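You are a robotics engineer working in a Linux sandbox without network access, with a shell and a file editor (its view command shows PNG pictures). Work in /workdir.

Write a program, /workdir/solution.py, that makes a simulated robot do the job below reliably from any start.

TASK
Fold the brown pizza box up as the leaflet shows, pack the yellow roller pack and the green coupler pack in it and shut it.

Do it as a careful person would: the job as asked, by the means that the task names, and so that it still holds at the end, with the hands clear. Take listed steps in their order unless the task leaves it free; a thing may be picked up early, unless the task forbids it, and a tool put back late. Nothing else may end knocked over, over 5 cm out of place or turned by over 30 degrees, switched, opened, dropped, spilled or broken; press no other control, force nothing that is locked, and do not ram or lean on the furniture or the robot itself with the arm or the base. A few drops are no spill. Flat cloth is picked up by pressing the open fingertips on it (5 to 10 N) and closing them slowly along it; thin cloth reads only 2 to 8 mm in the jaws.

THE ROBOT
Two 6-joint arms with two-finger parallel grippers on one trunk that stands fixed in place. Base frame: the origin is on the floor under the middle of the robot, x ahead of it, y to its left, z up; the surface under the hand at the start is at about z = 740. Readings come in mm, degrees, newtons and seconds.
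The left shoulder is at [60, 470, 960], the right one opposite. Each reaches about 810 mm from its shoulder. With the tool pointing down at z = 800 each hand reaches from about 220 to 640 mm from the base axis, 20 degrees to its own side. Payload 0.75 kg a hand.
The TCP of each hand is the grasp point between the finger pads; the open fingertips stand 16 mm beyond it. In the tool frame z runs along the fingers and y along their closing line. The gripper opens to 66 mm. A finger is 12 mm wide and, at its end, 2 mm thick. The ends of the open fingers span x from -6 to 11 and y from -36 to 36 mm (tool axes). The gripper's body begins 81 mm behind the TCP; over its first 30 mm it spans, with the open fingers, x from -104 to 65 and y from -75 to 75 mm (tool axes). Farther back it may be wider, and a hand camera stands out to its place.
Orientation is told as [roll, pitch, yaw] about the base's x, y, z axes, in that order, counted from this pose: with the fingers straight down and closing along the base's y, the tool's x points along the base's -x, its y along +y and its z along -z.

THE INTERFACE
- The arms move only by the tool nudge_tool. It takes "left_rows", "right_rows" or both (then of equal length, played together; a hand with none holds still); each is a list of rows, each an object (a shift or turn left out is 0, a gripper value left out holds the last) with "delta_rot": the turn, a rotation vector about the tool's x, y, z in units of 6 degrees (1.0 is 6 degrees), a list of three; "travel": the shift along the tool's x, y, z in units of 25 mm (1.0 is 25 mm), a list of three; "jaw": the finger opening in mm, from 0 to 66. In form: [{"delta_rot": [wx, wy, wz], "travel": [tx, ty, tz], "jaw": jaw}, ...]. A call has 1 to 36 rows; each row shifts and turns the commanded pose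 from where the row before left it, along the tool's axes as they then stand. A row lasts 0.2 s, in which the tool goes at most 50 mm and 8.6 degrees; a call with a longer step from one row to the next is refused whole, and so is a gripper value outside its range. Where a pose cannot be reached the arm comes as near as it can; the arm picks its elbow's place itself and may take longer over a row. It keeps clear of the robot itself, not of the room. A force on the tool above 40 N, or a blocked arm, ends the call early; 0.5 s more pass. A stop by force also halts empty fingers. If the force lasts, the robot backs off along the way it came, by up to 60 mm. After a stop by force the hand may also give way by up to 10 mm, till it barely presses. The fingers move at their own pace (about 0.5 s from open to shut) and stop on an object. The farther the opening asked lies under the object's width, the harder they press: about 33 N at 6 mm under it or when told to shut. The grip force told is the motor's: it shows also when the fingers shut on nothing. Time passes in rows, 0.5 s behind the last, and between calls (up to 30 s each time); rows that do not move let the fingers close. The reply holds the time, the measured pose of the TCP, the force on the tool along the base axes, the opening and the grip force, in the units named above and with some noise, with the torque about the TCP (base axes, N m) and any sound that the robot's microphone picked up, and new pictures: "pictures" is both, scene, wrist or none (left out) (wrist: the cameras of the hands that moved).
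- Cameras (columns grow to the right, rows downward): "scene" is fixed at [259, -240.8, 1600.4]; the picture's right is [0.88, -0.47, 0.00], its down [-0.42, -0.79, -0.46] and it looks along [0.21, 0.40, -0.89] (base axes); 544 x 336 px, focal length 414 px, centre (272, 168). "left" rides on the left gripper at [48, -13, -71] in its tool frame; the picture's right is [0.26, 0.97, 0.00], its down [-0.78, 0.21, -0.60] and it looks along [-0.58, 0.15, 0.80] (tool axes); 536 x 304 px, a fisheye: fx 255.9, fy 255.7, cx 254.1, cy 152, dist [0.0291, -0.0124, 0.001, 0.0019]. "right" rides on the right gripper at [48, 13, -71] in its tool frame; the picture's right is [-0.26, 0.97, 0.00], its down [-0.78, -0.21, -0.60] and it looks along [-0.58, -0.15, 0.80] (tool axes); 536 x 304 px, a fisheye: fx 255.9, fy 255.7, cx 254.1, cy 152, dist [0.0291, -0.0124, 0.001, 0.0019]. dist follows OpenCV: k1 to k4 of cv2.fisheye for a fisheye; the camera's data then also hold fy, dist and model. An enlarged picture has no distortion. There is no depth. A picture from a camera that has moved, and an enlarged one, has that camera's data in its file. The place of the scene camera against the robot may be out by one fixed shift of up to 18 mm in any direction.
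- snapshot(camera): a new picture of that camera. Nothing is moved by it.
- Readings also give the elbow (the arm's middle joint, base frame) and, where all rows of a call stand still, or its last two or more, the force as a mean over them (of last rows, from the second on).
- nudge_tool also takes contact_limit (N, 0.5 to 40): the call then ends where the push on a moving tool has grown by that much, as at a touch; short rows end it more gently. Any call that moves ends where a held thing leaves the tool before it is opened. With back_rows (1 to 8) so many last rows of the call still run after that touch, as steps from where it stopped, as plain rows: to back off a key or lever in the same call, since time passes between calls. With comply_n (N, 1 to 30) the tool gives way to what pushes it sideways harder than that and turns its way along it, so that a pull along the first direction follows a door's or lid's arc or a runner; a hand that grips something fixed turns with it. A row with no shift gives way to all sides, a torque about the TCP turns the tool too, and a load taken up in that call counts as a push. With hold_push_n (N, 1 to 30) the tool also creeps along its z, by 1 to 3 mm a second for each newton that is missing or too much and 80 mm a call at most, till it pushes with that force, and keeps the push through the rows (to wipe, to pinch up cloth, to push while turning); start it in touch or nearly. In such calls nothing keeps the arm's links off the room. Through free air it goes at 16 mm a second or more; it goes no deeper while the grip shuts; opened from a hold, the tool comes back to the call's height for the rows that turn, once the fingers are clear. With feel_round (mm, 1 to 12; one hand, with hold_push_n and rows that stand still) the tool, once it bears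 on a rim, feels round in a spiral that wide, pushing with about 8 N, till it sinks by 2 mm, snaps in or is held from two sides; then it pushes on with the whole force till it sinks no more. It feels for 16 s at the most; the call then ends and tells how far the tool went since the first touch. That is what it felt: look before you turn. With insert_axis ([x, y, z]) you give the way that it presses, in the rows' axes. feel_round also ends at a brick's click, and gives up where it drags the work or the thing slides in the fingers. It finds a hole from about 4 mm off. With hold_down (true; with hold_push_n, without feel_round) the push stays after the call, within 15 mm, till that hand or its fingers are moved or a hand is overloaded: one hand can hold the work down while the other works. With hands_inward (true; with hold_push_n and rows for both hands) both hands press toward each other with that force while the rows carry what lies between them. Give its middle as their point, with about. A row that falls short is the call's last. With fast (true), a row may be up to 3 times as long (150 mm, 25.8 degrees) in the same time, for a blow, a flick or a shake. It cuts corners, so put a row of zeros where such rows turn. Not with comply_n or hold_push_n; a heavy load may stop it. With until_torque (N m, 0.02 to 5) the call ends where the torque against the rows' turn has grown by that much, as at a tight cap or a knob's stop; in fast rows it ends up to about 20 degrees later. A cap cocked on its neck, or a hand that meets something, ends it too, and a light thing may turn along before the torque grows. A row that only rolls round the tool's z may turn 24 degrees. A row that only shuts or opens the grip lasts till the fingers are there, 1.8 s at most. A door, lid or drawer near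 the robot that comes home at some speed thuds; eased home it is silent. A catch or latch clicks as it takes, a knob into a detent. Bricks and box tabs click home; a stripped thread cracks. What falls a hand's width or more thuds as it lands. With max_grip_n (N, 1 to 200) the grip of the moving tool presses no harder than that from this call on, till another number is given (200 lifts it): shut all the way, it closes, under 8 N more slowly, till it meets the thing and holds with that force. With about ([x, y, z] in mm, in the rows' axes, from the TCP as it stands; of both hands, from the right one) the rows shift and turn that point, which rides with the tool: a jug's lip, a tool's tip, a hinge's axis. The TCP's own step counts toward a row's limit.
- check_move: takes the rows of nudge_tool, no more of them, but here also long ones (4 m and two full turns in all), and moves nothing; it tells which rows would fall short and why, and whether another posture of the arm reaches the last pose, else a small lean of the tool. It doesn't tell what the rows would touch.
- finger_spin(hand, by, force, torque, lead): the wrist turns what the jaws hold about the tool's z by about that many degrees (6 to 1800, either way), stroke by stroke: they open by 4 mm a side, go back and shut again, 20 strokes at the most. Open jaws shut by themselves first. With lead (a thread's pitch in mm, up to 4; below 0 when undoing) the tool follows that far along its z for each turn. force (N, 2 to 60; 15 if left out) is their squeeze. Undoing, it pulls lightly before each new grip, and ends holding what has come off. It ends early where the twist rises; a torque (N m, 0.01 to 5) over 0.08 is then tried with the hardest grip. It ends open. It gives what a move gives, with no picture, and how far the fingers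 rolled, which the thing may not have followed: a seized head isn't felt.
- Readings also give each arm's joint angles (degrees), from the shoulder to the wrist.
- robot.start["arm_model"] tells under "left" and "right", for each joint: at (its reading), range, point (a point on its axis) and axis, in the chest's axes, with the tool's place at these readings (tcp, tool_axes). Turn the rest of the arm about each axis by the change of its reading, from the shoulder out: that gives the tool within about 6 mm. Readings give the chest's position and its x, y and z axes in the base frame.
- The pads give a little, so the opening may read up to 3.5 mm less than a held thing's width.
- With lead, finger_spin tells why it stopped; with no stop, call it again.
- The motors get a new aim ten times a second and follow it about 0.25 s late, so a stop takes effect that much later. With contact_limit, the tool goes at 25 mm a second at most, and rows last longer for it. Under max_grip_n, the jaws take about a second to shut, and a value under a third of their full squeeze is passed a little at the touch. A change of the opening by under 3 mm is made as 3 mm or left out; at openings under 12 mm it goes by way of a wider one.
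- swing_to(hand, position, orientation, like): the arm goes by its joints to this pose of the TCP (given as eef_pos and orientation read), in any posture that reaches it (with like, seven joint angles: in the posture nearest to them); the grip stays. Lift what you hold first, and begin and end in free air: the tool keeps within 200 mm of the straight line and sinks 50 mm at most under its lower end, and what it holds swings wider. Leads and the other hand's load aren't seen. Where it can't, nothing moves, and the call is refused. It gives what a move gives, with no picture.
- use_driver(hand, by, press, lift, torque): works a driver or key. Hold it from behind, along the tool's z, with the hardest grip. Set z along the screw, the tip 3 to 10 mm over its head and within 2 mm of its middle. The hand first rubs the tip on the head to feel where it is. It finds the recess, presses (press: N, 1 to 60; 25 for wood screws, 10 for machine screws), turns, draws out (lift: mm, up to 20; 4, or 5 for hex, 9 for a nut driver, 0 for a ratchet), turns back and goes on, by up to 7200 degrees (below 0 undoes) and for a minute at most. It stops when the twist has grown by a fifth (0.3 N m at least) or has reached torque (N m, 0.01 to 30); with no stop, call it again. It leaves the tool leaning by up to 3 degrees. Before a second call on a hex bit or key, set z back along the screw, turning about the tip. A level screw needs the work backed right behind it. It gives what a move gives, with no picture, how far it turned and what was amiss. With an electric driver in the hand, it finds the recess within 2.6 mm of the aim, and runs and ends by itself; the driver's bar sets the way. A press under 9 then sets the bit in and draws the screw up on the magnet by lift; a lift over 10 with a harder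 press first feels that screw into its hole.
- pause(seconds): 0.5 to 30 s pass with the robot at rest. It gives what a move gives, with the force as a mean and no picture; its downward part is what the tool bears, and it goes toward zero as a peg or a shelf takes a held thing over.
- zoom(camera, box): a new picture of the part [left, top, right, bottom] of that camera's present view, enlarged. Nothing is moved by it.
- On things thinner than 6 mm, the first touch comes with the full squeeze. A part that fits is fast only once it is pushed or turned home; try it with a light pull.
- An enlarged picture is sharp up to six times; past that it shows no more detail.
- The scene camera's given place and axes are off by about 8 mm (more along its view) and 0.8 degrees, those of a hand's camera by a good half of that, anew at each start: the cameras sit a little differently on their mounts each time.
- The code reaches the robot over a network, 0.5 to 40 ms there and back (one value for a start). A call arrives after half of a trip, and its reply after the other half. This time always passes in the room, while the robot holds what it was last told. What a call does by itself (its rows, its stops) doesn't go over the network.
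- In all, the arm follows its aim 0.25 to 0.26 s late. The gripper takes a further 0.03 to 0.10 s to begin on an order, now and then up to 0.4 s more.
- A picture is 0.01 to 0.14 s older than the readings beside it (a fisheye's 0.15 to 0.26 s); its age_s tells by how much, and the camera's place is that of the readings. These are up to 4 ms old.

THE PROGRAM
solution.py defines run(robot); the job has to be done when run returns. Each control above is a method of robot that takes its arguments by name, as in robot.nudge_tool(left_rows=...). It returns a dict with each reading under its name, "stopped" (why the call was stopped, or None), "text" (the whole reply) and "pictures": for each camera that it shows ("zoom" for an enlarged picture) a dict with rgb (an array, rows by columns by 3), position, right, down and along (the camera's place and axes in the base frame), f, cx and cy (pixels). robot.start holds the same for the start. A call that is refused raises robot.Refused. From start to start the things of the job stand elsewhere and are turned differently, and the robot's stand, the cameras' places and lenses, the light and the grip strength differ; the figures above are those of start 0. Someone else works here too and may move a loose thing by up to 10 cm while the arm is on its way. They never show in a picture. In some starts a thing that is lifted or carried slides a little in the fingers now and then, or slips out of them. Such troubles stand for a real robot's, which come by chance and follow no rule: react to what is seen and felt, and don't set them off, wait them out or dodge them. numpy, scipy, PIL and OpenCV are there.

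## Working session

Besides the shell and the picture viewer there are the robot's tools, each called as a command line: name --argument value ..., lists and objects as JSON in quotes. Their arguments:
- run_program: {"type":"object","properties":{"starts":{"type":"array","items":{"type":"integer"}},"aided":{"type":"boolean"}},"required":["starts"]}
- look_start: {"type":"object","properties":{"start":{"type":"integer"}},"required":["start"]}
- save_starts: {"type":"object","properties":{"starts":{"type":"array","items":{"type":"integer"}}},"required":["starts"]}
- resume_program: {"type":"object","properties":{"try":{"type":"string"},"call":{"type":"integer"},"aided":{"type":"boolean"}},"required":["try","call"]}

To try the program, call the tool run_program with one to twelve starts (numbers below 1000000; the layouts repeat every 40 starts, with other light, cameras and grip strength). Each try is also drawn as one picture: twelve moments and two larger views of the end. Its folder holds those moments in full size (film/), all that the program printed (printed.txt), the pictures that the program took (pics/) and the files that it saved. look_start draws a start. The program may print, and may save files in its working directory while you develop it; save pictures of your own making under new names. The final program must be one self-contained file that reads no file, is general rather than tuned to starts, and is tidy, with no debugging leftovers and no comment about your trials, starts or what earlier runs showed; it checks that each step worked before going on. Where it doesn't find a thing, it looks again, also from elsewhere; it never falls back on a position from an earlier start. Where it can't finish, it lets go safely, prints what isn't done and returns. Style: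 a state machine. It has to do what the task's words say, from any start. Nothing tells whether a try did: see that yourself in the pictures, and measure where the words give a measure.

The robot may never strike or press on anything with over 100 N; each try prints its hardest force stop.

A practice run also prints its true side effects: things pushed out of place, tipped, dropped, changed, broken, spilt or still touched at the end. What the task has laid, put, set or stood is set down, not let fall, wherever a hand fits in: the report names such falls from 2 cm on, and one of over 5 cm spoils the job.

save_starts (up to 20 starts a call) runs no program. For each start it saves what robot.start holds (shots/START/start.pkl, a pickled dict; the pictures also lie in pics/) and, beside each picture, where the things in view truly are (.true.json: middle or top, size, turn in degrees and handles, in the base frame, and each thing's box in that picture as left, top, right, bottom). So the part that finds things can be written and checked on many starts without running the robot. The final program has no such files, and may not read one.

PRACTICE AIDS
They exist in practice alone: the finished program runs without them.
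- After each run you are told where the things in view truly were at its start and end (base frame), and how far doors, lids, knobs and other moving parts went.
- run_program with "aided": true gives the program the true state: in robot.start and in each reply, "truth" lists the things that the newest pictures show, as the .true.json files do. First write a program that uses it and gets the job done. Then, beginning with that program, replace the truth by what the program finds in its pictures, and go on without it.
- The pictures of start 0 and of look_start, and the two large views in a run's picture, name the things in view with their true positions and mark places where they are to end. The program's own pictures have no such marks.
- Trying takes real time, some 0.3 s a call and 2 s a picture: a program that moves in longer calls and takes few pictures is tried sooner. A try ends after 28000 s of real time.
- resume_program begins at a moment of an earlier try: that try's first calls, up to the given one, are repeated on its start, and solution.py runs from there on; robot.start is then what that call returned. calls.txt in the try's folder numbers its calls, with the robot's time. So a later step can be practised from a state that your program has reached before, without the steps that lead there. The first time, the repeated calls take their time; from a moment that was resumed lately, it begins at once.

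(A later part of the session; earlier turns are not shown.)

```bash
cd /workdir; sed -n 225,380p src/i_hands.py; cat src/j_job.py
```

```text
        key = max([2] + [k for k, angle in enumerate(angles) if angle < rest])
        self.play(arm, move, len(angles) - 1, key, mm=12, degrees=6)
        along = self.toward(move.outcome(self.box).local[move.creases[-1]][:3, :3] @ move.outward)
        arm.move(shift(*45 * along) @ arm.goal(), mm=12)

    def carry(self, arm, move):
        """Grip a panel, hold it beyond its place and bring it back."""
        self.come(arm, move)
        self.clasp(arm, move)
        self.play(arm, move, 2, move.peak, mm=12, degrees=6)
        self.link.call("pause", seconds=4)
        note("dwelt", self, arm)
        self.play(arm, move, move.peak + 1, len(move.keys) - 1, mm=12, degrees=6)

    def curl(self, arm, move):
        """Roll the inner wall over the ears, shut the jaws on the double wall and draw its tabs down into the floor."""
        def astride(gap, roll, depth=0.0):
            return self.box.frame() @ tool_at(outer - depth * Z, move.attitude(roll), move.flip * gap / 2)

        clicks, (pose, width, _) = self.link.clicks, move.keys[-1]
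        outer = np.r_[apply(pose, tip(move.flip * width / 2))[:2], 10.0]
        self.come(arm, move)
        self.insist(arm, move, 12, -move.flip * OPEN / 4, stride=2, dwell=2, mm=7)
        for gap, roll, jaw in ((27, 6, 23), (23, 3, 17), (18, 0, 12), (13, -3, 5), (9.7, -3, 0), (9.7, 0, 0)):
            arm.move((astride(gap, roll), jaw), rest=1)
            note("closing", self, arm)
        arm.grip(0, rows=5, max_grip_n=7)
        for depth, push in ((2, 5), (4, 10), (5, 15)):
            arm.move(astride(9.7, 0, depth), push=-push * Z, rest=1)
            note("drag", self, arm)
        arm.move(arm.goal(), rest=2, max_grip_n=200)
        arm.grip(30)
        if self.link.clicks > clicks:
            self.box, move.creases = move.locked(self.box), ()
        else:
            self.play(arm, move, len(move.keys) - 1, len(move.keys) // 2)

    def squeeze(self, arm, move):
        """Pin the lid on the table and press a wing down onto it for a while."""
        last, at = len(move.keys) - 1, -move.flip * OPEN / 3
        self.come(arm, move)
        self.play(arm, move, 2, move.pinned, push=-2 * Z, at=at, mm=12)
        self.play(arm, move, move.pinned, move.pinned, push=-12 * Z, at=at, rest=2)
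        self.play(arm, move, move.pinned + 1, last, push=-15 * Z, at=at, rest=2, degrees=3)
        self.link.call("pause", seconds=4)
        note("dwelt", self, arm)
        self.play(arm, move, last, move.pinned, push=-12 * Z, at=at, degrees=6)
        self.play(arm, move, move.pinned, 1, mm=14)

    def shut(self, arm, move, tuck):
        """One hand pushes the lid over and home; the holder lets go half way, and steers the flap in."""
        def push(start, end, most, dwell):
            self.insist(arm, move.leg(start, end), most, move.at, stride=2, dwell=dwell, mm=5)

        tucker, last, inward = self.planner.other(arm), len(tuck.keys) - 1, self.toward(4 * Y)
        self.come(arm, move)
        self.insist(arm, move, 3, move.at, dwell=1, mm=8)
        arm.holder = None
        self.nudge(tucker, (0, -25, 12))
        self.play(tucker, tuck, 0, 0, mm=14)
        tucker.settle(1.5)
        push(48, 67, 3, 1)
        self.play(tucker, tuck, 1, last - 2, push=np.outer(np.linspace(0, 1, last + 1), inward), mm=5, rest=1)
        for key, start in ((last - 1, 67), (last, 71)):
            self.play(tucker, tuck, key, key, push=inward, mm=5)
            push(start, start + 4, 4, 0)
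        push(75, 79, 4, 1)
        self.nudge(tucker, (0, -45, 15))
        push(79, 89, 9, 3)
        self.nudge(arm, (0, 6, 4))

    # ------------------------------------------------------------ packing

    def pack_view(self, name, arm=None):
        view = self.sight.from_hand(arm) if arm else self.sight.overview()
        view.pick_out(name, self.sight.greys[arm.name if arm else "scene"])
        return view

    def search(self, name):
        """A pack's rough place: from the cameras at rest, else from over the table."""
        views = [self.pack_view(name, arm) for arm in (None, *self.arms)]
        left, right = self.arms
        pack, score = find_pack(views, name, np.array([400.0, -60.0]), 370)
        for arm, y in ((right, -230), (right, -340), (right, -60), (left, 150)):
            if score < 0.3:
                for pose in self.sight.lookouts(y):
                    self.travel(arm, pose)
                    views.append(self.pack_view(name, arm))
                self.park(arm)
                pack, score = find_pack(views, name, np.array([400.0, -60.0]), 370)
        note("search", self, pack, score, views)
        if score < 0.1:
            raise Failure(f"the {name} is nowhere to be seen")
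        return pack

    def inspect(self, arm, pack):
        """A pack's place as the hand over it sees it."""
        views = [self.pack_view(pack.name, arm)]
        found = find_pack(views, pack.name, pack.place[:2], 120)[0]
        fits = [fit_pack(guess, views) for guess in (pack, found, Pack(pack.name, found.place + (0, 0, 90, 0)))]
        seen, share = fits[np.argmax([share for _, share in fits] + np.array([0.05, 0, 0]))]
        seen.place[2] -= 180 * round((seen.place[2] - pack.place[2]) / 180)
        note("inspect", self, seen, share, views)
        if share < 0.2:
            raise Failure(f"the {pack.name} is not under the hand")
        return seen

    def pick(self, arm, pack, choice):
        """Come down over a pack, looking again at each stop, and grip it lightly; returns its place."""
        key = 0
        for _ in range(6):
            move = Fetch.pick(self.box, pack, *choice)
            if not np.isfinite(self.planner.rate_move(arm, move, frames_of([self.box.place]))):
                raise Failure(f"the {pack.name} has to be taken another way")
            if key == 0:
                self.travel(arm, *self.way(move)[0])
            else:
                self.play(arm, move, 2, 2, mm=14, rest=1)
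                arm.settle(1.5)
            if key == 1:
                break
            before, pack = pack, self.inspect(arm, pack)
            key = 0 if np.linalg.norm((pack.place - before.place)[:3]) > 30 else 1 if key else 2
        else:
            raise Failure(f"the {pack.name} does not lie still")
        self.play(arm, move, 1, 1, mm=8, rest=1)
        arm.grip(0, rows=7, max_grip_n=10)
        if arm.gap() > pack.width + 1:      # the fingertips drag on what the pack lies on
            higher = 4 + max(0.0, -arm.lag()[2])
            pack.place[3] += higher
            arm.move(shift(z=higher) @ arm.goal(), rest=7)
        note("gripped", self, arm)
        if abs(arm.gap() - pack.width) > 4:
            raise Failure(f"the jaws missed the {pack.name}")
        return pack

    def put(self, arm, pack, move):
        """Carry a gripped pack low over what lies between, and set it down in the box; returns its place."""
        end = self.box.frame() @ move.frame
        target = np.array([*end[:2, 3], np.arctan2(end[1, 0], end[0, 0]) / RAD, end[2, 3]])
        target[2] -= 360 * round((target[2] - pack.place[2]) / 360)
        card, way = apply(self.box.frame(), self.box.cloud), []
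        for share in steps(0, 1, 20 / max(20, np.linalg.norm((target - pack.place)[:3]))):
            x, y, yaw, _ = pack.place + share * (target - pack.place)
            below = card[np.hypot(card[:, 0] - x, card[:, 1] - y) < 72, 2].max(initial=TABLE + 26)
            way.append(frame_at(x, y, yaw, max(below, TABLE + 26) + 12) @ move.grasp)
        arm.move(way + [shift(z=24) @ end @ move.grasp], mm=14, rest=1)
        if abs(arm.gap() - pack.width) > 7:
            raise Failure(f"the {pack.name} slipped out of the jaws")
        arm.settle(1.5)
        arm.move(shift(z=-1) @ end @ move.grasp, mm=5, rest=2)
        note("set", self, arm)
        arm.grip(move.keys[0][1], max_grip_n=200)
        self.play(arm, move, 0, 0, mm=12)
        arm.grip(OPEN)
        return self.inspect(arm, Pack(pack.name, target))


# ---------------------------------------------------------------- the job

def note(*words):
    pass


class Job(Hands):
    """The state machine: each state does one step of the leaflet, and what is seen after it picks the next state."""

    TRIES = 7
    STAGES = ("finding the blank", "raising the side walls and their ears", "rolling the front wall over",
              "folding the lid's wings and flap", "packing the packs", "shutting the lid")

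    def __init__(self, robot):
        super().__init__(robot)
        self.tries = Counter()
        self.seated = False     # whether the front wall has been pressed down since it was rolled over
        self.jamming = []       # ears that keep the back wall from rising
        self.packed = []

    def next_state(self):
        """The stage that the job is in, and the state to go to with what it works on; None when all is done."""
        def short(kind, least):
            return [name for name in CREASES if name.endswith(kind) and box[name] < least]

        box = self.box
        if self.planner is None:
            return 0, self.prepare
        if self.planner.room.snag is not None and self.tries[0, self.free_blank] < 4:
            return 0, self.free_blank
        if box["inner"] < 80:
            if short("wall", 83):
                return 1, self.raise_wall, *short("wall", 83)
            if short("ear", 70):
                return 1, self.fold_ear, *short("ear", 70)
            return 2, self.raise_front if box["front"] < 40 else self.curl_front
        if not (self.seated and self.link.clicks):
            return 2, self.curl_front if self.seated else self.seat_tabs
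        if box.slope() > 170:
            return None
        if self.jamming:
            return 3, self.refold_ear
        pressed = Counter(move.creases[0] for move in self.done if isinstance(move, Squeeze))
        if (slack := [name for name in short("wing", 85) if pressed[name] < 3]) and not short("wing", 52):
            return 3, self.press_wing, *slack
        if box.slope() < 36 or box["back"] < 22 and box["flap"] < 50:
            return 3, self.raise_lid
        if short("wing", 52):
            return 3, self.bend_wing, *short("wing", 52)
        if box["flap"] < 50:
            return 3, self.bend_flap
        for name in Pack.SIZES:
            if name not in self.packed:
                return 4, self.stow, name
        return 5, self.shut_lid

    def run(self):
        while (state := self.next_state()) is not None:
            stage, action, *names = state
            self.tries[state] += 1
            if self.tries[state] > self.TRIES:
                print("Not done:", ", ".join(self.STAGES[stage:]))
                return
            note("state", self, state)
            try:
                action(*names)
            except (Failure, ValueError) as trouble:
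                print(f"While {self.STAGES[stage]}: {trouble}")
                note("trouble", self, trouble)
                self.recover()
        print("The box is folded, packed and shut.")

    def recover(self):
        """Bring both hands to rest, and see where the box is."""
        if self.planner is not None:
            for arm in self.arms:
                with suppress(Failure):
                    self.withdraw(arm)
            with suppress(Failure, ValueError):
                self.look()

    # ------------------------------------------------------------ the states

    def find_blank(self):
        """The flat blank's rough place: from the scene camera, else from the hands."""
        anywhere = Box().placed(380, 110, 0)
        box, score = find_box([self.sight.overview()], anywhere, 250, 46)
        if score < 0.3:
            box, score = find_box([self.sight.from_hand(arm) for arm in self.arms], anywhere, 250, 46)
        if score < 0.3:
            raise Failure("the blank is nowhere to be seen")
        return box

    def prepare(self):
        """Find the blank, calibrate the arms and cameras on it, and map the table around it."""
        for arm in self.arms:
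            arm.go(arm.rest, 270)
            arm.anchor(arm.rest)
        rough = self.find_blank()
        shots = {arm.name: self.sight.survey(arm, rough) for arm in self.arms}
        if self.find_blank().distance(rough) > 14:
            raise Failure("the blank was moved while the hands looked at it")
        self.box, agreeing = self.sight.calibrate(rough, shots)
        fitting = [self.sight.align(name, self.box) for name in self.sight.lenses]
        note("prepared", self, agreeing, fitting, shots)
        if agreeing < 6 or min(fitting) < 30:
            raise Failure("the pictures of the blank do not agree")
        for name in self.sight.lenses:
            self.sight.note_backdrop(name, self.box)
        self.planner = Planner(self.arms, Room(self.box, [view for arm in self.arms for _, view in shots[arm.name]]))

    def free_blank(self):
        """Pull off the cloth that is caught on the blank; then the table is mapped anew."""
        arm, move, hold = self.arrange(Pluck.all(self.box, self.planner.room.snag), Prop.on_floor(self.box))
        try:
            self.pluck(arm, move, hold)
        finally:
            self.recover()
            self.planner = None

    def raise_wall(self, *names):
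        works = [move for name in names for move in Lift.wall(self.box, name, 156 if self.box[name] < 60 else 164)]
        self.step(works, Prop.on_floor(self.box), self.lift)

    def fold_ear(self, *names):
        works = [move for name in names for move in Carry.ear(self.box, name, 0 if self.box[name] < 50 else 6)]
        self.step(works, Prop.on_floor(self.box), self.carry)

    def raise_front(self):
        self.step(Lift.front(self.box), Prop.on_floor(self.box), self.lift)

    def curl_front(self):
        self.seated = False
        self.step(Curl.all(self.box), Prop.on_floor(self.box), self.curl)

    def seat_tabs(self):
        """Press on the top of the double wall, so that its tabs go all the way home."""
        arm, prop, _ = self.arrange([Prop.on_wall(self.box, *choice) for choice in product((0, 12, 24), (-1, 1))], [])
        if self.hover(arm, prop):
            self.press(arm, prop, 25)
            self.link.call("pause", seconds=1)
            self.seated = True
            self.withdraw(arm)
            if self.link.clicks:
                self.box = Curl.locked(self.box)
            self.look()

    def raise_lid(self):
        """Raise the back wall by the lid. Where only the lid bends, the back ears are in the way."""
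        self.step(Lift.lid(self.box), Prop.all(self.box), self.lift)
        if self.box["back"] < 22 and self.box["lid"] > 14:
            self.jamming = [name for name in CREASES if name.endswith("back ear")]

    def refold_ear(self):
        self.step(Carry.ear(self.box, self.jamming.pop(), 6), Prop.all(self.box), self.carry)

    def bend_wing(self, *names):
        works = [move for name in names for move in Carry.wing(self.box, name, 125)]
        self.step(works, Prop.all(self.box), self.carry, ("back", "lid"))

    def press_wing(self, *names):
        works = [move for name in names for move in Squeeze.all(self.box, name, 161 if self.box[name] < 78 else 167)]
        self.step(works, Prop.all(self.box), self.squeeze, ("back", "lid"))

    def bend_flap(self):
        self.step(Carry.flap(self.box, 115), Prop.all(self.box), self.carry, ("back", "lid"))

    def stow(self, name):
        """Find a pack, take it and set it down in the box."""
        pack = self.search(name)
        arm, puts = self.planner.fetching(self.box, pack)
        _, put, _ = self.arrange(puts, [], [arm])
        pack = self.pick(arm, pack, put.choice)
        self.look()
        pack = self.put(arm, pack, put)
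        self.withdraw(arm)
        self.look()
        if pack.lies_in(self.box):
            self.packed.append(name)

    def shut_lid(self):
        self.step(Shut.all(self.box), Tuck.holds(self.box), self.shut)


def run(robot):
    Job(robot).run()
```

```bash
cd /workdir; ls runs/095_start64/pics | grep png | awk -F_ '$1>=820 && $1<=912' | tr '\n' ' '; cat mont.py; ls runs/095_start64
```

```text
820_zoom.png 821_scene.png 822_left.png 823_right.png 826_zoom.png 827_zoom.png 839_zoom.png 840_zoom.png 841_zoom.png 843_right.png 846_right.png 851_zoom.png 852_zoom.png 853_zoom.png 854_scene.png 855_left.png 856_right.png 858_right.png 861_right.png 863_right.png 869_zoom.png 870_zoom.png 881_zoom.png 882_zoom.png 883_zoom.png 884_scene.png 885_left.png 886_right.png 888_right.png 890_right.png 896_zoom.png 897_zoom.png 905_right.png 910_zoom.png 911_zoom.png 912_zoom.png import sys, numpy as np, cv2
def mont(files, cols, out, scale=1.0, labels=None):
    ims=[cv2.imread(f) if isinstance(f,str) else f for f in files]
    ims=[cv2.resize(i,None,fx=scale,fy=scale,interpolation=cv2.INTER_AREA if scale<1 else cv2.INTER_CUBIC) for i in ims]
    h=max(i.shape[0] for i in ims); w=max(i.shape[1] for i in ims)
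    rows=(len(ims)+cols-1)//cols
    M=np.zeros((rows*h,cols*w,3),np.uint8)
    for k,i in enumerate(ims):
        r,c=divmod(k,cols); M[r*h:r*h+i.shape[0],c*w:c*w+i.shape[1]]=i
        l=labels[k] if labels else (files[k].split('/')[-1][:-4] if isinstance(files[k],str) else str(k))
        cv2.putText(M,str(l),(c*w+3,r*h+14),cv2.FONT_HERSHEY_SIMPLEX,0.5,(0,0,0),3)
        cv2.putText(M,str(l),(c*w+3,r*h+14),cv2.FONT_HERSHEY_SIMPLEX,0.5,(0,255,255),1)
    cv2.imwrite(out,M)
if __name__=='__main__':
    mont(sys.argv[4:],int(sys.argv[2]),sys.argv[1],float(sys.argv[3]))
calls.txt
film
film.png
pics
printed.txt
solution.py
```

```bash
cd /workdir; P=runs/095_start64/pics; python3 mont.py view/m2.png 3 0.95 $P/843_right.png $P/846_right.png $P/854_scene.png $P/858_right.png $P/861_right.png $P/863_right.png $P/869_zoom.png $P/870_zoom.png $P/881_zoom.png $P/884_scene.png $P/888_right.png $P/890_right.png; sed -n 770,800p runs/095_start64/calls.txt
```

```text
770 1405.2 s nudge_tool
771 1408.2 s nudge_tool
772 1408.9 s nudge_tool
773 1409.6 s nudge_tool
774 1410.9 s nudge_tool
775 1412.8 s nudge_tool
776 1420.6 s nudge_tool
777 1421.7 s nudge_tool
778 1422.4 s swing_to
779 1422.4 s zoom
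780 1422.5 s zoom
781 1422.5 s zoom
782 1427.4 s nudge_tool
783 1427.4 s snapshot
784 1435.7 s nudge_tool
785 1437.5 s nudge_tool
786 1437.5 s snapshot
787 1438.7 s nudge_tool
788 1440.7 s nudge_tool
789 1448.2 s nudge_tool
790 1449.0 s swing_to
791 1449.0 s zoom
792 1449.0 s zoom
793 1449.1 s zoom
794 1449.7 s snapshot
795 1449.8 s snapshot
796 1449.8 s snapshot
797 1454.4 s nudge_tool
798 1454.4 s snapshot
799 1462.7 s nudge_tool
800 1464.3 s nudge_tool
```

View /workdir/view/m2.png

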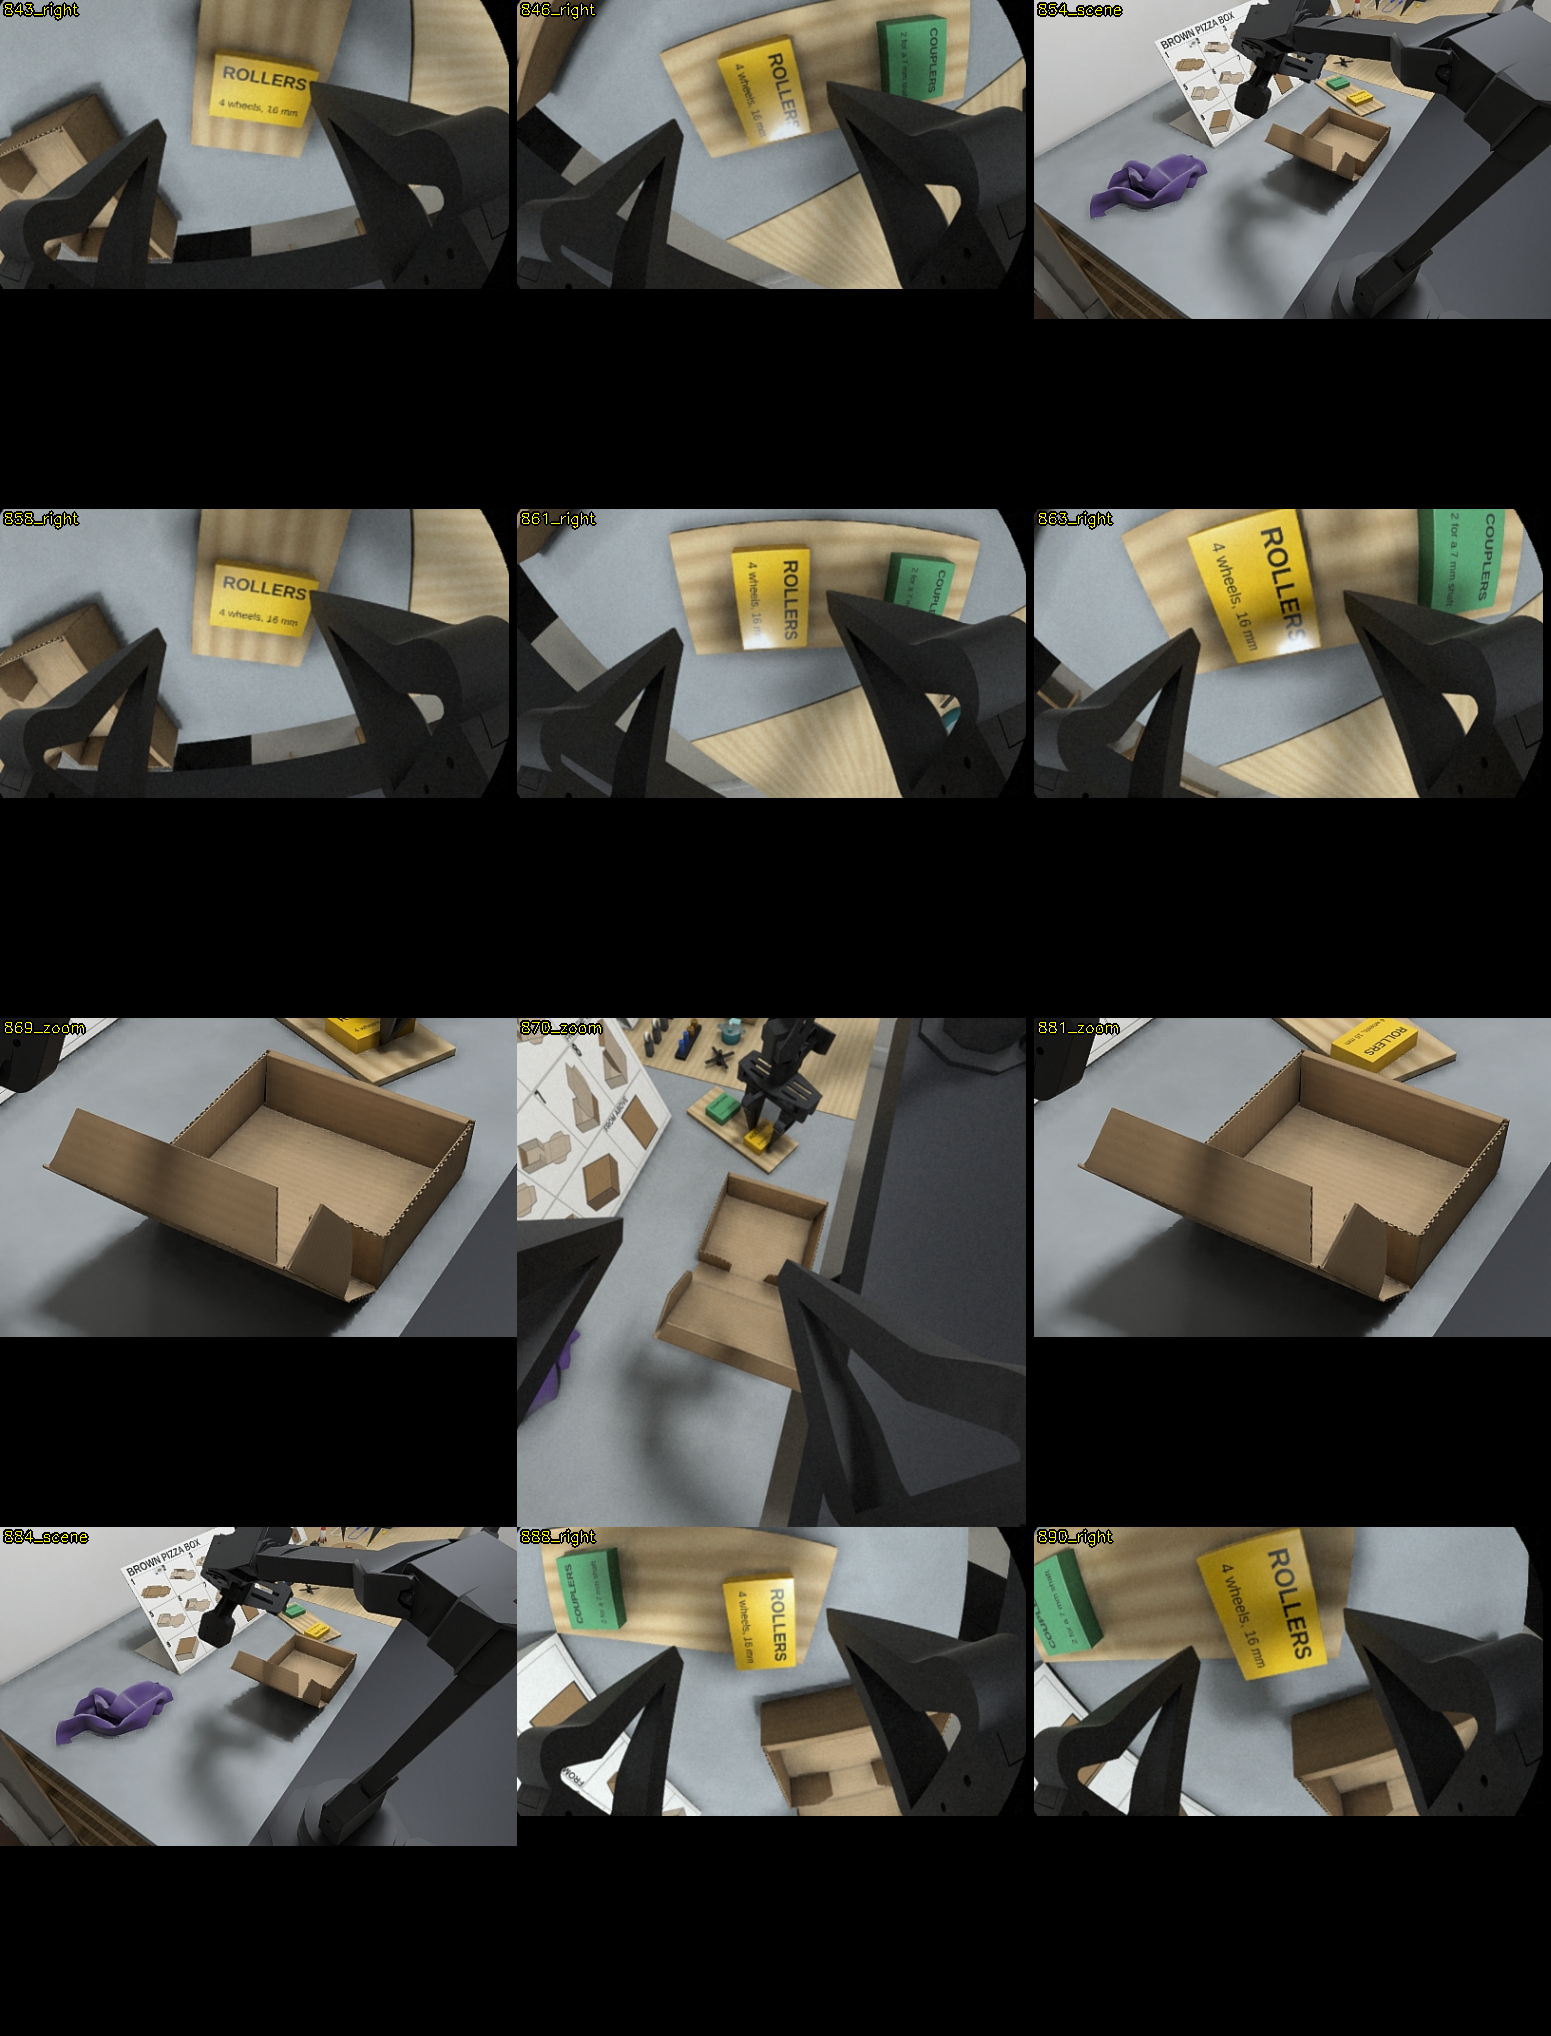

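```bash
cd /workdir; cat src/b_arm.py
```

```text
# ---------------------------------------------------------------- arms

UPPER_ARM = np.array([59.55, 0.0, 300.0])
FOREARM, HAND = 300.0, 199.7
FLANGE = turn(Y, 90)
LOWEST = np.array([-170, -95, 26, -165, 18, -168])
HIGHEST = np.array([170, 67, 162, 165, 120, 168])
EASY_LOW = np.array([-170, -60, 52, -120, 33, -145])
EASY_HIGH = np.array([170, 60, 140, 120, 105, 145])
STIFFNESS = np.array([130, 265, 227, 30, 37, 10]) * RAD * 1000    # N mm for a degree
PLAY = np.array([0.04, 0.18, 0.1, 0.06, 0.05, 0.03])              # how far a link trails its motor
MOST_FELT = 29.0
OPEN = 66.0
TIP_X, TIP_Z, TIP_HALF = 4.2, 16.0, 5.8                           # the fingers' ends in the tool frame


def stretch(q):
    """How far out the wrist is from the shoulder, in metres."""
    return 0.306 * sin(q[1] + 11.2) + 0.3 * sin(q[1] + q[2])


def friction(q):
    """How far each moving joint trails its command."""
    return np.array([0.14, 0.38 + 0.95 * stretch(q), 0.36, 0.21, 0.2, 0.13])


def sag(q):
    return np.array([0, 0.15 + 2.15 * stretch(q), 0.42, 0, 0, 0])


def tip(y=0.0):
    """The middle of a finger's end, y from the tool's axis."""
    return np.array([TIP_X, y, TIP_Z])


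def tool_at(point, attitude, y=0.0):
    """The tool pose with this attitude that puts tip(y) at a point."""
    return shift(*point) @ attitude @ shift(*-tip(y))


class Arm:
    """One arm, moved in true joint angles: its calibration, sag, friction and load are fed forward."""

    def __init__(self, link, name):
        self.link, self.name = link, name
        self.side = 1 if name == "right" else -1
        self.shoulder = np.array([60.0, -470.0 * self.side, 960.0])
        self.offset = np.zeros(6)       # true joint angles less the readings
        self.camera = invert(self.reading()) @ View(link.state["pictures"][name]).told
        self.mount = np.zeros(6)        # twist of the camera from that told place
        self.blind = None               # pixels of the camera that the open fingers hide
        self.trim = np.zeros(6)
        self.drag = np.zeros(6)         # sense of each joint's last motion
        self.load = np.zeros(6)
        self.jaw = OPEN
        self.rest = None                # where the hand waits, and looks at the work from
        self.holder = None              # the arm that holds the work against this one's push
        self.command, self.known = self.reading(), False        # the commanded pose, and whether it is sure
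        self.aim = self.inverse(self.command)

    def chain(self, q):
        """The frames of the six joints and of the tool."""
        s = self.side
        frames = [shift(*self.shoulder) @ turn(Z, s * q[0])]
        for step in (turn(Y, q[1]), shift(*UPPER_ARM) @ turn(Y, q[2] - 90), shift(FOREARM) @ turn(X, s * q[3]),
                     turn(Y, q[4]), turn(X, s * q[5]), shift(HAND) @ FLANGE):
            frames.append(frames[-1] @ step)
        return frames

    def forward(self, q):
        return self.chain(q)[-1]

    def inverse(self, poses):
        """Joint angles for one or many tool poses; not a number beyond the arm's length."""
        wrist = poses[..., :3, 3] - HAND * poses[..., :3, 2] - self.shoulder
        upper, span = np.linalg.norm(UPPER_ARM), np.linalg.norm(wrist, axis=-1)
        span = np.where((span < upper + FOREARM) & (span > 50), span, np.nan)
        crook = np.arctan2(UPPER_ARM[0], UPPER_ARM[2]) / RAD
        rise = np.arccos((upper ** 2 + span ** 2 - FOREARM ** 2) / (2 * upper * span)) / RAD
        bend = np.arccos((upper ** 2 + FOREARM ** 2 - span ** 2) / (2 * upper * FOREARM)) / RAD
        waist = np.arctan2(wrist[..., 1], wrist[..., 0]) / RAD
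        lift = np.arccos(wrist[..., 2] / span) / RAD - rise - crook
        elbow = 180 - bend + crook
        pitch = lift + elbow - 90
        along = np.stack([cos(waist) * cos(pitch), sin(waist) * cos(pitch), -sin(pitch)], axis=-1)
        across = np.stack([-sin(waist), cos(waist), 0 * waist], axis=-1)
        m = np.stack([along, across, np.cross(along, across)], axis=-2) @ poses[..., :3, :3]
        return np.stack([self.side * waist, lift, elbow, self.side * np.arctan2(m[..., 1, 2], -m[..., 2, 2]) / RAD,
                         np.arccos(np.clip(m[..., 0, 2], -1, 1)) / RAD,
                         self.side * np.arctan2(m[..., 0, 1], -m[..., 0, 0]) / RAD], axis=-1)

    def strain(self, poses):
        """How awkward each series of tool poses is; infinite where the arm cannot go through it."""
        q = self.inverse(poses) - self.offset
        possible = ((q > LOWEST) & (q < HIGHEST)).all(axis=(-2, -1))
        possible &= (abs(np.diff(q, axis=-2)) < 60).all(axis=(-2, -1))
        excess = np.maximum(0, np.maximum(EASY_LOW - q, q - EASY_HIGH)).sum(axis=-1).max(axis=-1)
        return np.where(possible, excess, np.inf)

    def leverage(self, q):
        """The matrix that takes a force and a moment about the TCP to the joints' torques."""
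        frames = self.chain(q)
        axes = np.array([f[:3, k] for f, k in zip(frames, (2, 1, 1, 0, 1, 0))])
        axes[[0, 3, 5]] *= self.side
        return np.c_[np.cross(axes, frames[-1][:3, 3] - np.array([f[:3, 3] for f in frames[:6]])), axes]

    def lag(self, at=0.0):
        """From where tip(at) is to where it is aimed."""
        return apply(self.goal(), tip(at)) - apply(self.pose(), tip(at))

    def softness(self, at=0.0):
        """The matrix that takes a force at tip(at) to how far it gives way."""
        lever = self.goal()[:3, :3] @ tip(at)
        torques = np.c_[np.eye(3), np.cross(lever, np.eye(3))] @ self.leverage(self.aim).T
        return torques / STIFFNESS @ torques.T * RAD

    def reading(self):
        roll, pitch, yaw = self.link.state[self.name + "_orientation"]
        return shift(*self.link.state[self.name + "_eef_pos"]) @ turn(Z, yaw) @ turn(Y, pitch) @ turn(X, roll) @ DOWN

    def joints(self):
        """The true joint angles, from the readings."""
        read = self.inverse(self.reading())
        effort = (self.inverse(self.command) - read + sag(read)) / friction(read)
        return read + self.offset - PLAY * np.clip(effort, -1, 1)

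    def pose(self):
        return self.forward(self.joints())

    def eye(self, pose):
        return pose @ self.camera @ twist(self.mount)

    def goal(self):
        return self.forward(self.aim)

    def gap(self):
        return self.link.state[self.name + "_finger_gap"]

    def resting(self):
        return np.linalg.norm((self.goal() - self.rest)[:3, 3]) < 25

    def limbs(self):
        """Points along the arm and the hand, each with how thick they are there."""
        frames = self.chain(self.joints())
        joints, half = [frame[:3, 3] for frame in frames], self.gap() / 2
        hand = [((-85, 0, -115), (45, 0, -85), 32), ((0, -30, -105), (0, 30, -105), 40), ((0, 0, -110), (0, 0, -220), 45)]
        hand += [((4, s * (half + 2), 10), (0, s * (half + 20), -75), 20) for s in (-1, 1)]
        parts = [(a, b, 48) for a, b in zip(joints[1:4], joints[2:5])]
        parts += [(*apply(frames[-1], ends), radius) for *ends, radius in hand]
        return np.vstack([np.c_[np.linspace(a, b, 10), np.full(10, radius)] for a, b, radius in parts])

    def anchor(self, pose):
        """Swing to a pose as it is read, which makes the commanded pose known."""
        angles = Rotation.from_matrix((pose @ DOWN)[:3, :3]).as_euler("xyz", degrees=True)
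        self.link.call("swing_to", hand=self.name, position=pose[:3, 3].tolist(), orientation=angles.tolist(),
                       like=list(self.link.state[self.name + "_joint angles"]))
        self.command, self.trim, self.drag, self.load = pose, np.zeros(6), np.zeros(6), np.zeros(6)
        self.aim, self.known = self.joints(), True

    def slacken(self):
        """Take the measured pose for the commanded one, as the robot does at a stop."""
        read = self.inverse(self.reading())
        self.command, self.known = self.forward(read - 0.85 * sag(read)), False

    def feed(self, q):
        """The command for joint angles, eased where friction and load together would read too much force."""
        leverage = self.leverage(q)
        torques = (friction(q) + PLAY) * self.drag * STIFFNESS + leverage @ self.load
        felt = np.linalg.norm(np.linalg.solve(leverage, torques)[:3])
        return q - self.offset + self.trim - sag(q) + torques / STIFFNESS / max(1.0, felt / MOST_FELT)

    def meet(self, force, point):
        """The command with which the fingertips, pressed on the work, meet the level part of a push at a point."""
        lever, level = self.goal()[:3, :3] @ tip(), -0.85 * force * (1, 1, 0)
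        couple = np.clip(np.cross(point - apply(self.goal(), tip()), level)[2], -500, 500)
        total = level + self.load[2] * Z
        self.load = np.r_[total, np.cross(lever, total) + couple * Z]
        return self.feed(self.aim)

    def follow(self, path, push=(0, 0, 0), at=0.0, rest=0, **options):
        """Play a list of (true joint angles, opening), pushing at tip(at) with one force, or one for each."""
        if not np.isfinite([q for q, _ in path]).all():
            raise Failure(f"the {self.name} hand cannot reach far enough")
        targets, start = [], self.load
        for k, ((q, jaw), force) in enumerate(zip(path, np.broadcast_to(push, (len(path), 3)))):
            motion = q - self.aim
            if abs(motion).max() > 1e-3:
                self.drag = np.tanh(motion / max(0.02, 0.06 * abs(motion).max()))
            wrench = np.r_[force, np.cross(self.forward(q)[:3, :3] @ tip(at), force)]
            self.load = start + (wrench - start) * min(1.0, (k + 1) / min(2, len(path)))
            self.aim = q
            targets.append({self: (self.feed(q), jaw)})
            if self.holder:
                targets[-1][self.holder] = self.holder.meet(self.load[:3], apply(self.goal(), tip(at))), OPEN
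        self.link.send(targets + targets[-1:] * rest, **options)

    def move(self, way, mm=10.0, degrees=4.0, push=(0, 0, 0), **options):
        """Go along straight lines through poses, or (pose, opening) pairs, so far in a row."""
        way = way if isinstance(way, list) else [way]
        path, forces, pose, jaw = [], [], self.goal(), self.jaw
        for item, force in zip(way, np.broadcast_to(push, (len(way), 3))):
            end, end_jaw = item if isinstance(item, tuple) else (item, jaw)
            step = untwist(invert(pose) @ end)
            count = int(max(np.linalg.norm(step[:3]) / mm, np.linalg.norm(step[3:]) / degrees) - 1e-3) + 1
            for share in np.arange(1, count + 1) / count:
                path.append((self.inverse(blend(pose, end, share)), jaw + share * (end_jaw - jaw)))
                forces.append(force)
            pose, jaw = end, end_jaw
        self.follow(path, forces, **options)

    def grip(self, jaw, rows=3, **options):
        self.link.send([{self: (self.inverse(self.command), jaw)}] * rows, **options)

    def settle(self, tolerance=1.0, tries=2):
        """Trim away what is left between the aim and the measured pose, in free air."""
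        for _ in range(tries):
            error = self.aim - self.joints()
            miss = untwist(invert(self.pose()) @ self.goal())
            if np.linalg.norm(miss[:3]) < tolerance and np.linalg.norm(miss[3:]) < 0.4 * tolerance:
                return
            sense = np.where(abs(error) > 0.06, np.sign(error), self.drag)
            onward = sense * self.drag > 0.5
            self.trim += np.where(onward | (abs(self.drag) < 0.5), 0.8, 0.5) * error
            self.drag = np.where(onward, sense, 0.8 * sense)
            self.link.send([{self: (self.feed(self.aim), self.jaw)}])

    def touch_down(self, pose, push, at=0.0):
        """Put tip(at) down on the table in a pose; returns the shift from that pose to where it meets the table."""
        self.move(shift(z=10) @ pose, mm=20)
        self.settle()
        self.move([pose] * 3, mm=4, push=np.outer((0, 0.5, 1), -push * Z), at=at, rest=1)
        level = shift(z=np.clip(-self.lag(at)[2], -3, 5))
        self.aim = self.inverse(level @ pose)
        return level

    def bear_down(self, push, aside):
        """Press on what the fingertips touch, aiming a little aside; the joints wind up the way of the load."""
        self.aim = self.inverse(shift(*aside) @ self.goal())
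        self.drag = np.tanh(self.leverage(self.aim)[:, 2] * -push / STIFFNESS / 0.1)
        self.move([self.goal()] * 2, push=-push * Z)

    def raised(self, q, height):
        """The joints with the tool lifted to a height over the table, drawn in where the arm is too short."""
        pose = self.forward(q)
        if pose[2, 3] >= TABLE + height:
            return q
        pose[2, 3] = TABLE + height
        while not self.inverse(pose)[2] > 24:
            pose[:2, 3] += 3 * unit(self.shoulder[:2] - pose[:2, 3])
        return self.inverse(pose)

    def route(self, start, end, height):
        """Joint angles for each row of a way up to a height, across by the joints and down."""
        up, over = self.raised(start, height), self.raised(end, height)
        path = []
        for a, b, floor in ((start, up, 0), (up, over, height), (over, end, 0)):
            first, last = self.forward(a), self.forward(b)
            count = int(np.ceil(max(abs(b - a).max() / 7.5, np.linalg.norm((last - first)[:3, 3]) / 30) - 1e-3))
            for share in np.arange(1, count + 1) / max(count, 1):
                path.append(self.raised(a + share * (b - a), floor) if floor else self.inverse(blend(first, last, share)))
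        return path or [end]

    def travel(self, path, jaw=OPEN):
        self.trim = 0.5 * self.trim
        self.follow([(q, jaw) for q in path], rest=1)

    def go(self, pose, height):
        self.travel(self.route(self.aim, self.inverse(pose), height))


class Link:
    """The robot's controls and its latest readings."""

    def __init__(self, robot):
        self.robot, self.state, self.clicks = robot, robot.start, 0
        self.arms = [Arm(self, name) for name in ("left", "right")]

    def call(self, control, **arguments):
        try:
            reply = getattr(self.robot, control)(**arguments)
        except self.robot.Refused as refusal:
            raise Failure(f"{control} was refused: {refusal}") from refusal
        self.clicks += reply["text"].count("click")
        if "left_eef_pos" in reply:
            self.state = reply
        return reply

    def send(self, targets, **options):
        """Command a list of targets, a row each unless it is too far: for some arms, joint readings and an opening.

        Card that slides between the jaws stops a call as if it had been lost; then the remaining targets follow.
        """
        arms = list(targets[0])
        poses, jaws, numbers = [[arm.command for arm in arms]], [None], [None]
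        for number, target in enumerate(targets):
            spans = [(start, arm.forward(target[arm][0])) for start, arm in zip(poses[-1], arms)]
            sizes = np.linalg.norm([untwist(invert(start) @ end).reshape(2, 3) for start, end in spans], axis=2)
            count = int((sizes / (48, 8.4)).max()) + 1
            poses += [[blend(start, end, k / count) for start, end in spans] for k in range(1, count + 1)]
            jaws += [[float(np.clip(target[arm][1], 0, OPEN)) for arm in arms]] * count
            numbers += [number] * count
        for first in range(1, len(poses), 36):
            rows = {arm.name + "_rows": [] for arm in arms}
            for k, (a, arm) in product(range(first, min(first + 36, len(poses))), enumerate(arms)):
                step = untwist(invert(poses[k - 1][a]) @ poses[k][a])
                rows[arm.name + "_rows"].append({"travel": (step[:3] / 25).tolist(),
                                                 "delta_rot": (step[3:] / 6).tolist(), "jaw": jaws[k][a]})
            reply = self.call("nudge_tool", **rows, **options)
            for arm, pose, jaw in zip(arms, poses[k], jaws[k]):
                arm.command, arm.jaw = pose, jaw
            if reply["stopped"]:
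                for arm in self.arms:
                    arm.slacken()
                if slip := re.search(r"row (\d+).*held thing", reply["stopped"]):
                    remaining = targets[numbers[min(k, first - 1 + int(slip[1]))] + 1:]
                    return self.send(remaining, **options) if remaining else None
                for arm in self.arms:
                    arm.aim, arm.load = arm.joints(), np.zeros(6)
                raise Failure(reply["stopped"])
```

```bash
cd /workdir; grep -n "class Fetch" -A62 src/f_moves.py; grep -n "class Pack" -A45 src/c_card.py src/d_see.py | cut -d- -f3- | head -80; grep -n "def fit_pack" -B32 -A40 src/d_see.py; grep -n "def pick_out" -A22 src/d_see.py
```

```text
486:class Fetch(Move):
487-    """The jaws come down on the long sides of a pack, given in the box frame, or set it down there."""
488-
489-    lowest = 32.0
490-
491-    def __init__(self, box, frame, gap, lean, flip):
492-        self.frame, self.choice = frame, (lean, flip)
493-        self.grasp = standing(3 * Z, turn(Y, lean) @ turn(Z, 90 - 90 * flip) @ DOWN)
494-        self.cost = abs(lean) / 6
495-        super().__init__([(shift(z=height) @ frame @ self.grasp @ shift(aside), gap, box)
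496-                          for height, aside in ((80, 30), (0, 0), (35, 0))])
497-
498-    @classmethod
499-    def pick(cls, box, pack, lean, flip):
500-        frame = invert(box.frame()) @ pack.frame()
501-        return cls(box, frame, pack.width + 10 if abs(frame[:2, 3]).max() < SIDE else OPEN, lean, flip)
502-
503-    @classmethod
504-    def puts(cls, box, pack, lean, flip):
505-        moves = []
506-        for yaw in (-90, 90):
507-            moves.append(cls(box, frame_at(*Pack.BERTHS[pack.name], yaw, CARD), pack.width + 8, lean, flip))
508-            moves[-1].cost += abs((box["yaw"] + yaw - pack.place[2] + 180) % 360 - 180) / 6
509-        return moves
src/c_card.py:169:class Pack:
    """A pack's place (x, y, yaw and the height of its underside); its frame has x along its length."""

    SIZES = {"yellow roller pack": (70.0, 46.0, 17.0), "green coupler pack": (62.0, 50.0, 16.0)}
    BERTHS = {"yellow roller pack": (-33.0, 8.0), "green coupler pack": (31.0, 8.0)}      # in the box frame

    def __init__(self, name, place):
        self.name, self.place = name, np.array(place, float)
        self.length, self.width, self.height = self.SIZES[name]

    def frame(self):
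        return frame_at(*self.place)

    def corners(self):
        return apply(self.frame(), block((-0.5, 0.5), (-0.5, 0.5), (0, 1)) * self.SIZES[self.name])

    def outlines(self):
        return [self.corners()[face] for face in ([1, 3, 7, 5], [0, 1, 3, 2], [4, 5, 7, 6], [0, 1, 5, 4], [2, 3, 7, 6])]

    def lies_in(self, box):
        """Whether the pack is on the box's floor, clear of where the lid's wings and flap come down."""
        x, y, z = apply(invert(box.frame()), self.corners()).T
        return abs(x).max() < 78 and y.min() > -60 and y.max() < 80 and z.max() < 44
97:    def pick_out(self, name, grey):
98-        """Rate each pixel from 1 (a pack's colour) to -1, given the table's colour; glare and deep shade rate about 0."""
99-        rgb = cv2.GaussianBlur(self.rgb, (0, 0), 0.8)
100-        colour = rgb / (grey + np.clip((rgb[..., 1:2] - 235) / 20, 0, 1) * (grey.mean() - grey))
101-        red, green, blue = np.moveaxis(colour / (colour.max(axis=2, keepdims=True) + 0.02), 2, 0)
102-        if name.startswith("yellow"):
103-            rating = np.minimum((2 * green - red - blue - 0.24) / 0.06, (red - 0.85 * green) / 0.05)
104-        else:
105-            rating = (green - np.maximum(red, blue) - 0.11) / 0.06
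106-        glare = ((colour[..., 1] > 1.17) | (rgb[..., 1] > 248)) & (green > 0.9 * red)
107-        self.evidence = np.float32(np.clip(rating, np.where(glare | (colour.max(axis=2) < 0.2), -0.1, -1), 1) * self.usable)
108-
109-    def overlap(self, outlines, pose=None):
110-        return float(self.evidence.ravel() @ self.draw(outlines, pose).ravel())
111-
112-    def find_rim(self, box, pose, reach):
113-        """Match the box's visible rim samples with edges: their numbers, the edge pixels, normals and weights."""
114-        eye = pose[:3, 3]
115-        points, outward = box.rim(eye)
116-        along = np.cross(outward, box.panels()[RIM_OWNER, :3, 2])
117-        away = unit(np.cross(along, points - eye))
118-        steep = np.sum(away * outward, axis=1)
119-        behind = box.first_hit(eye, points + 3.5 * away * np.sign(steep)[:, None])
```

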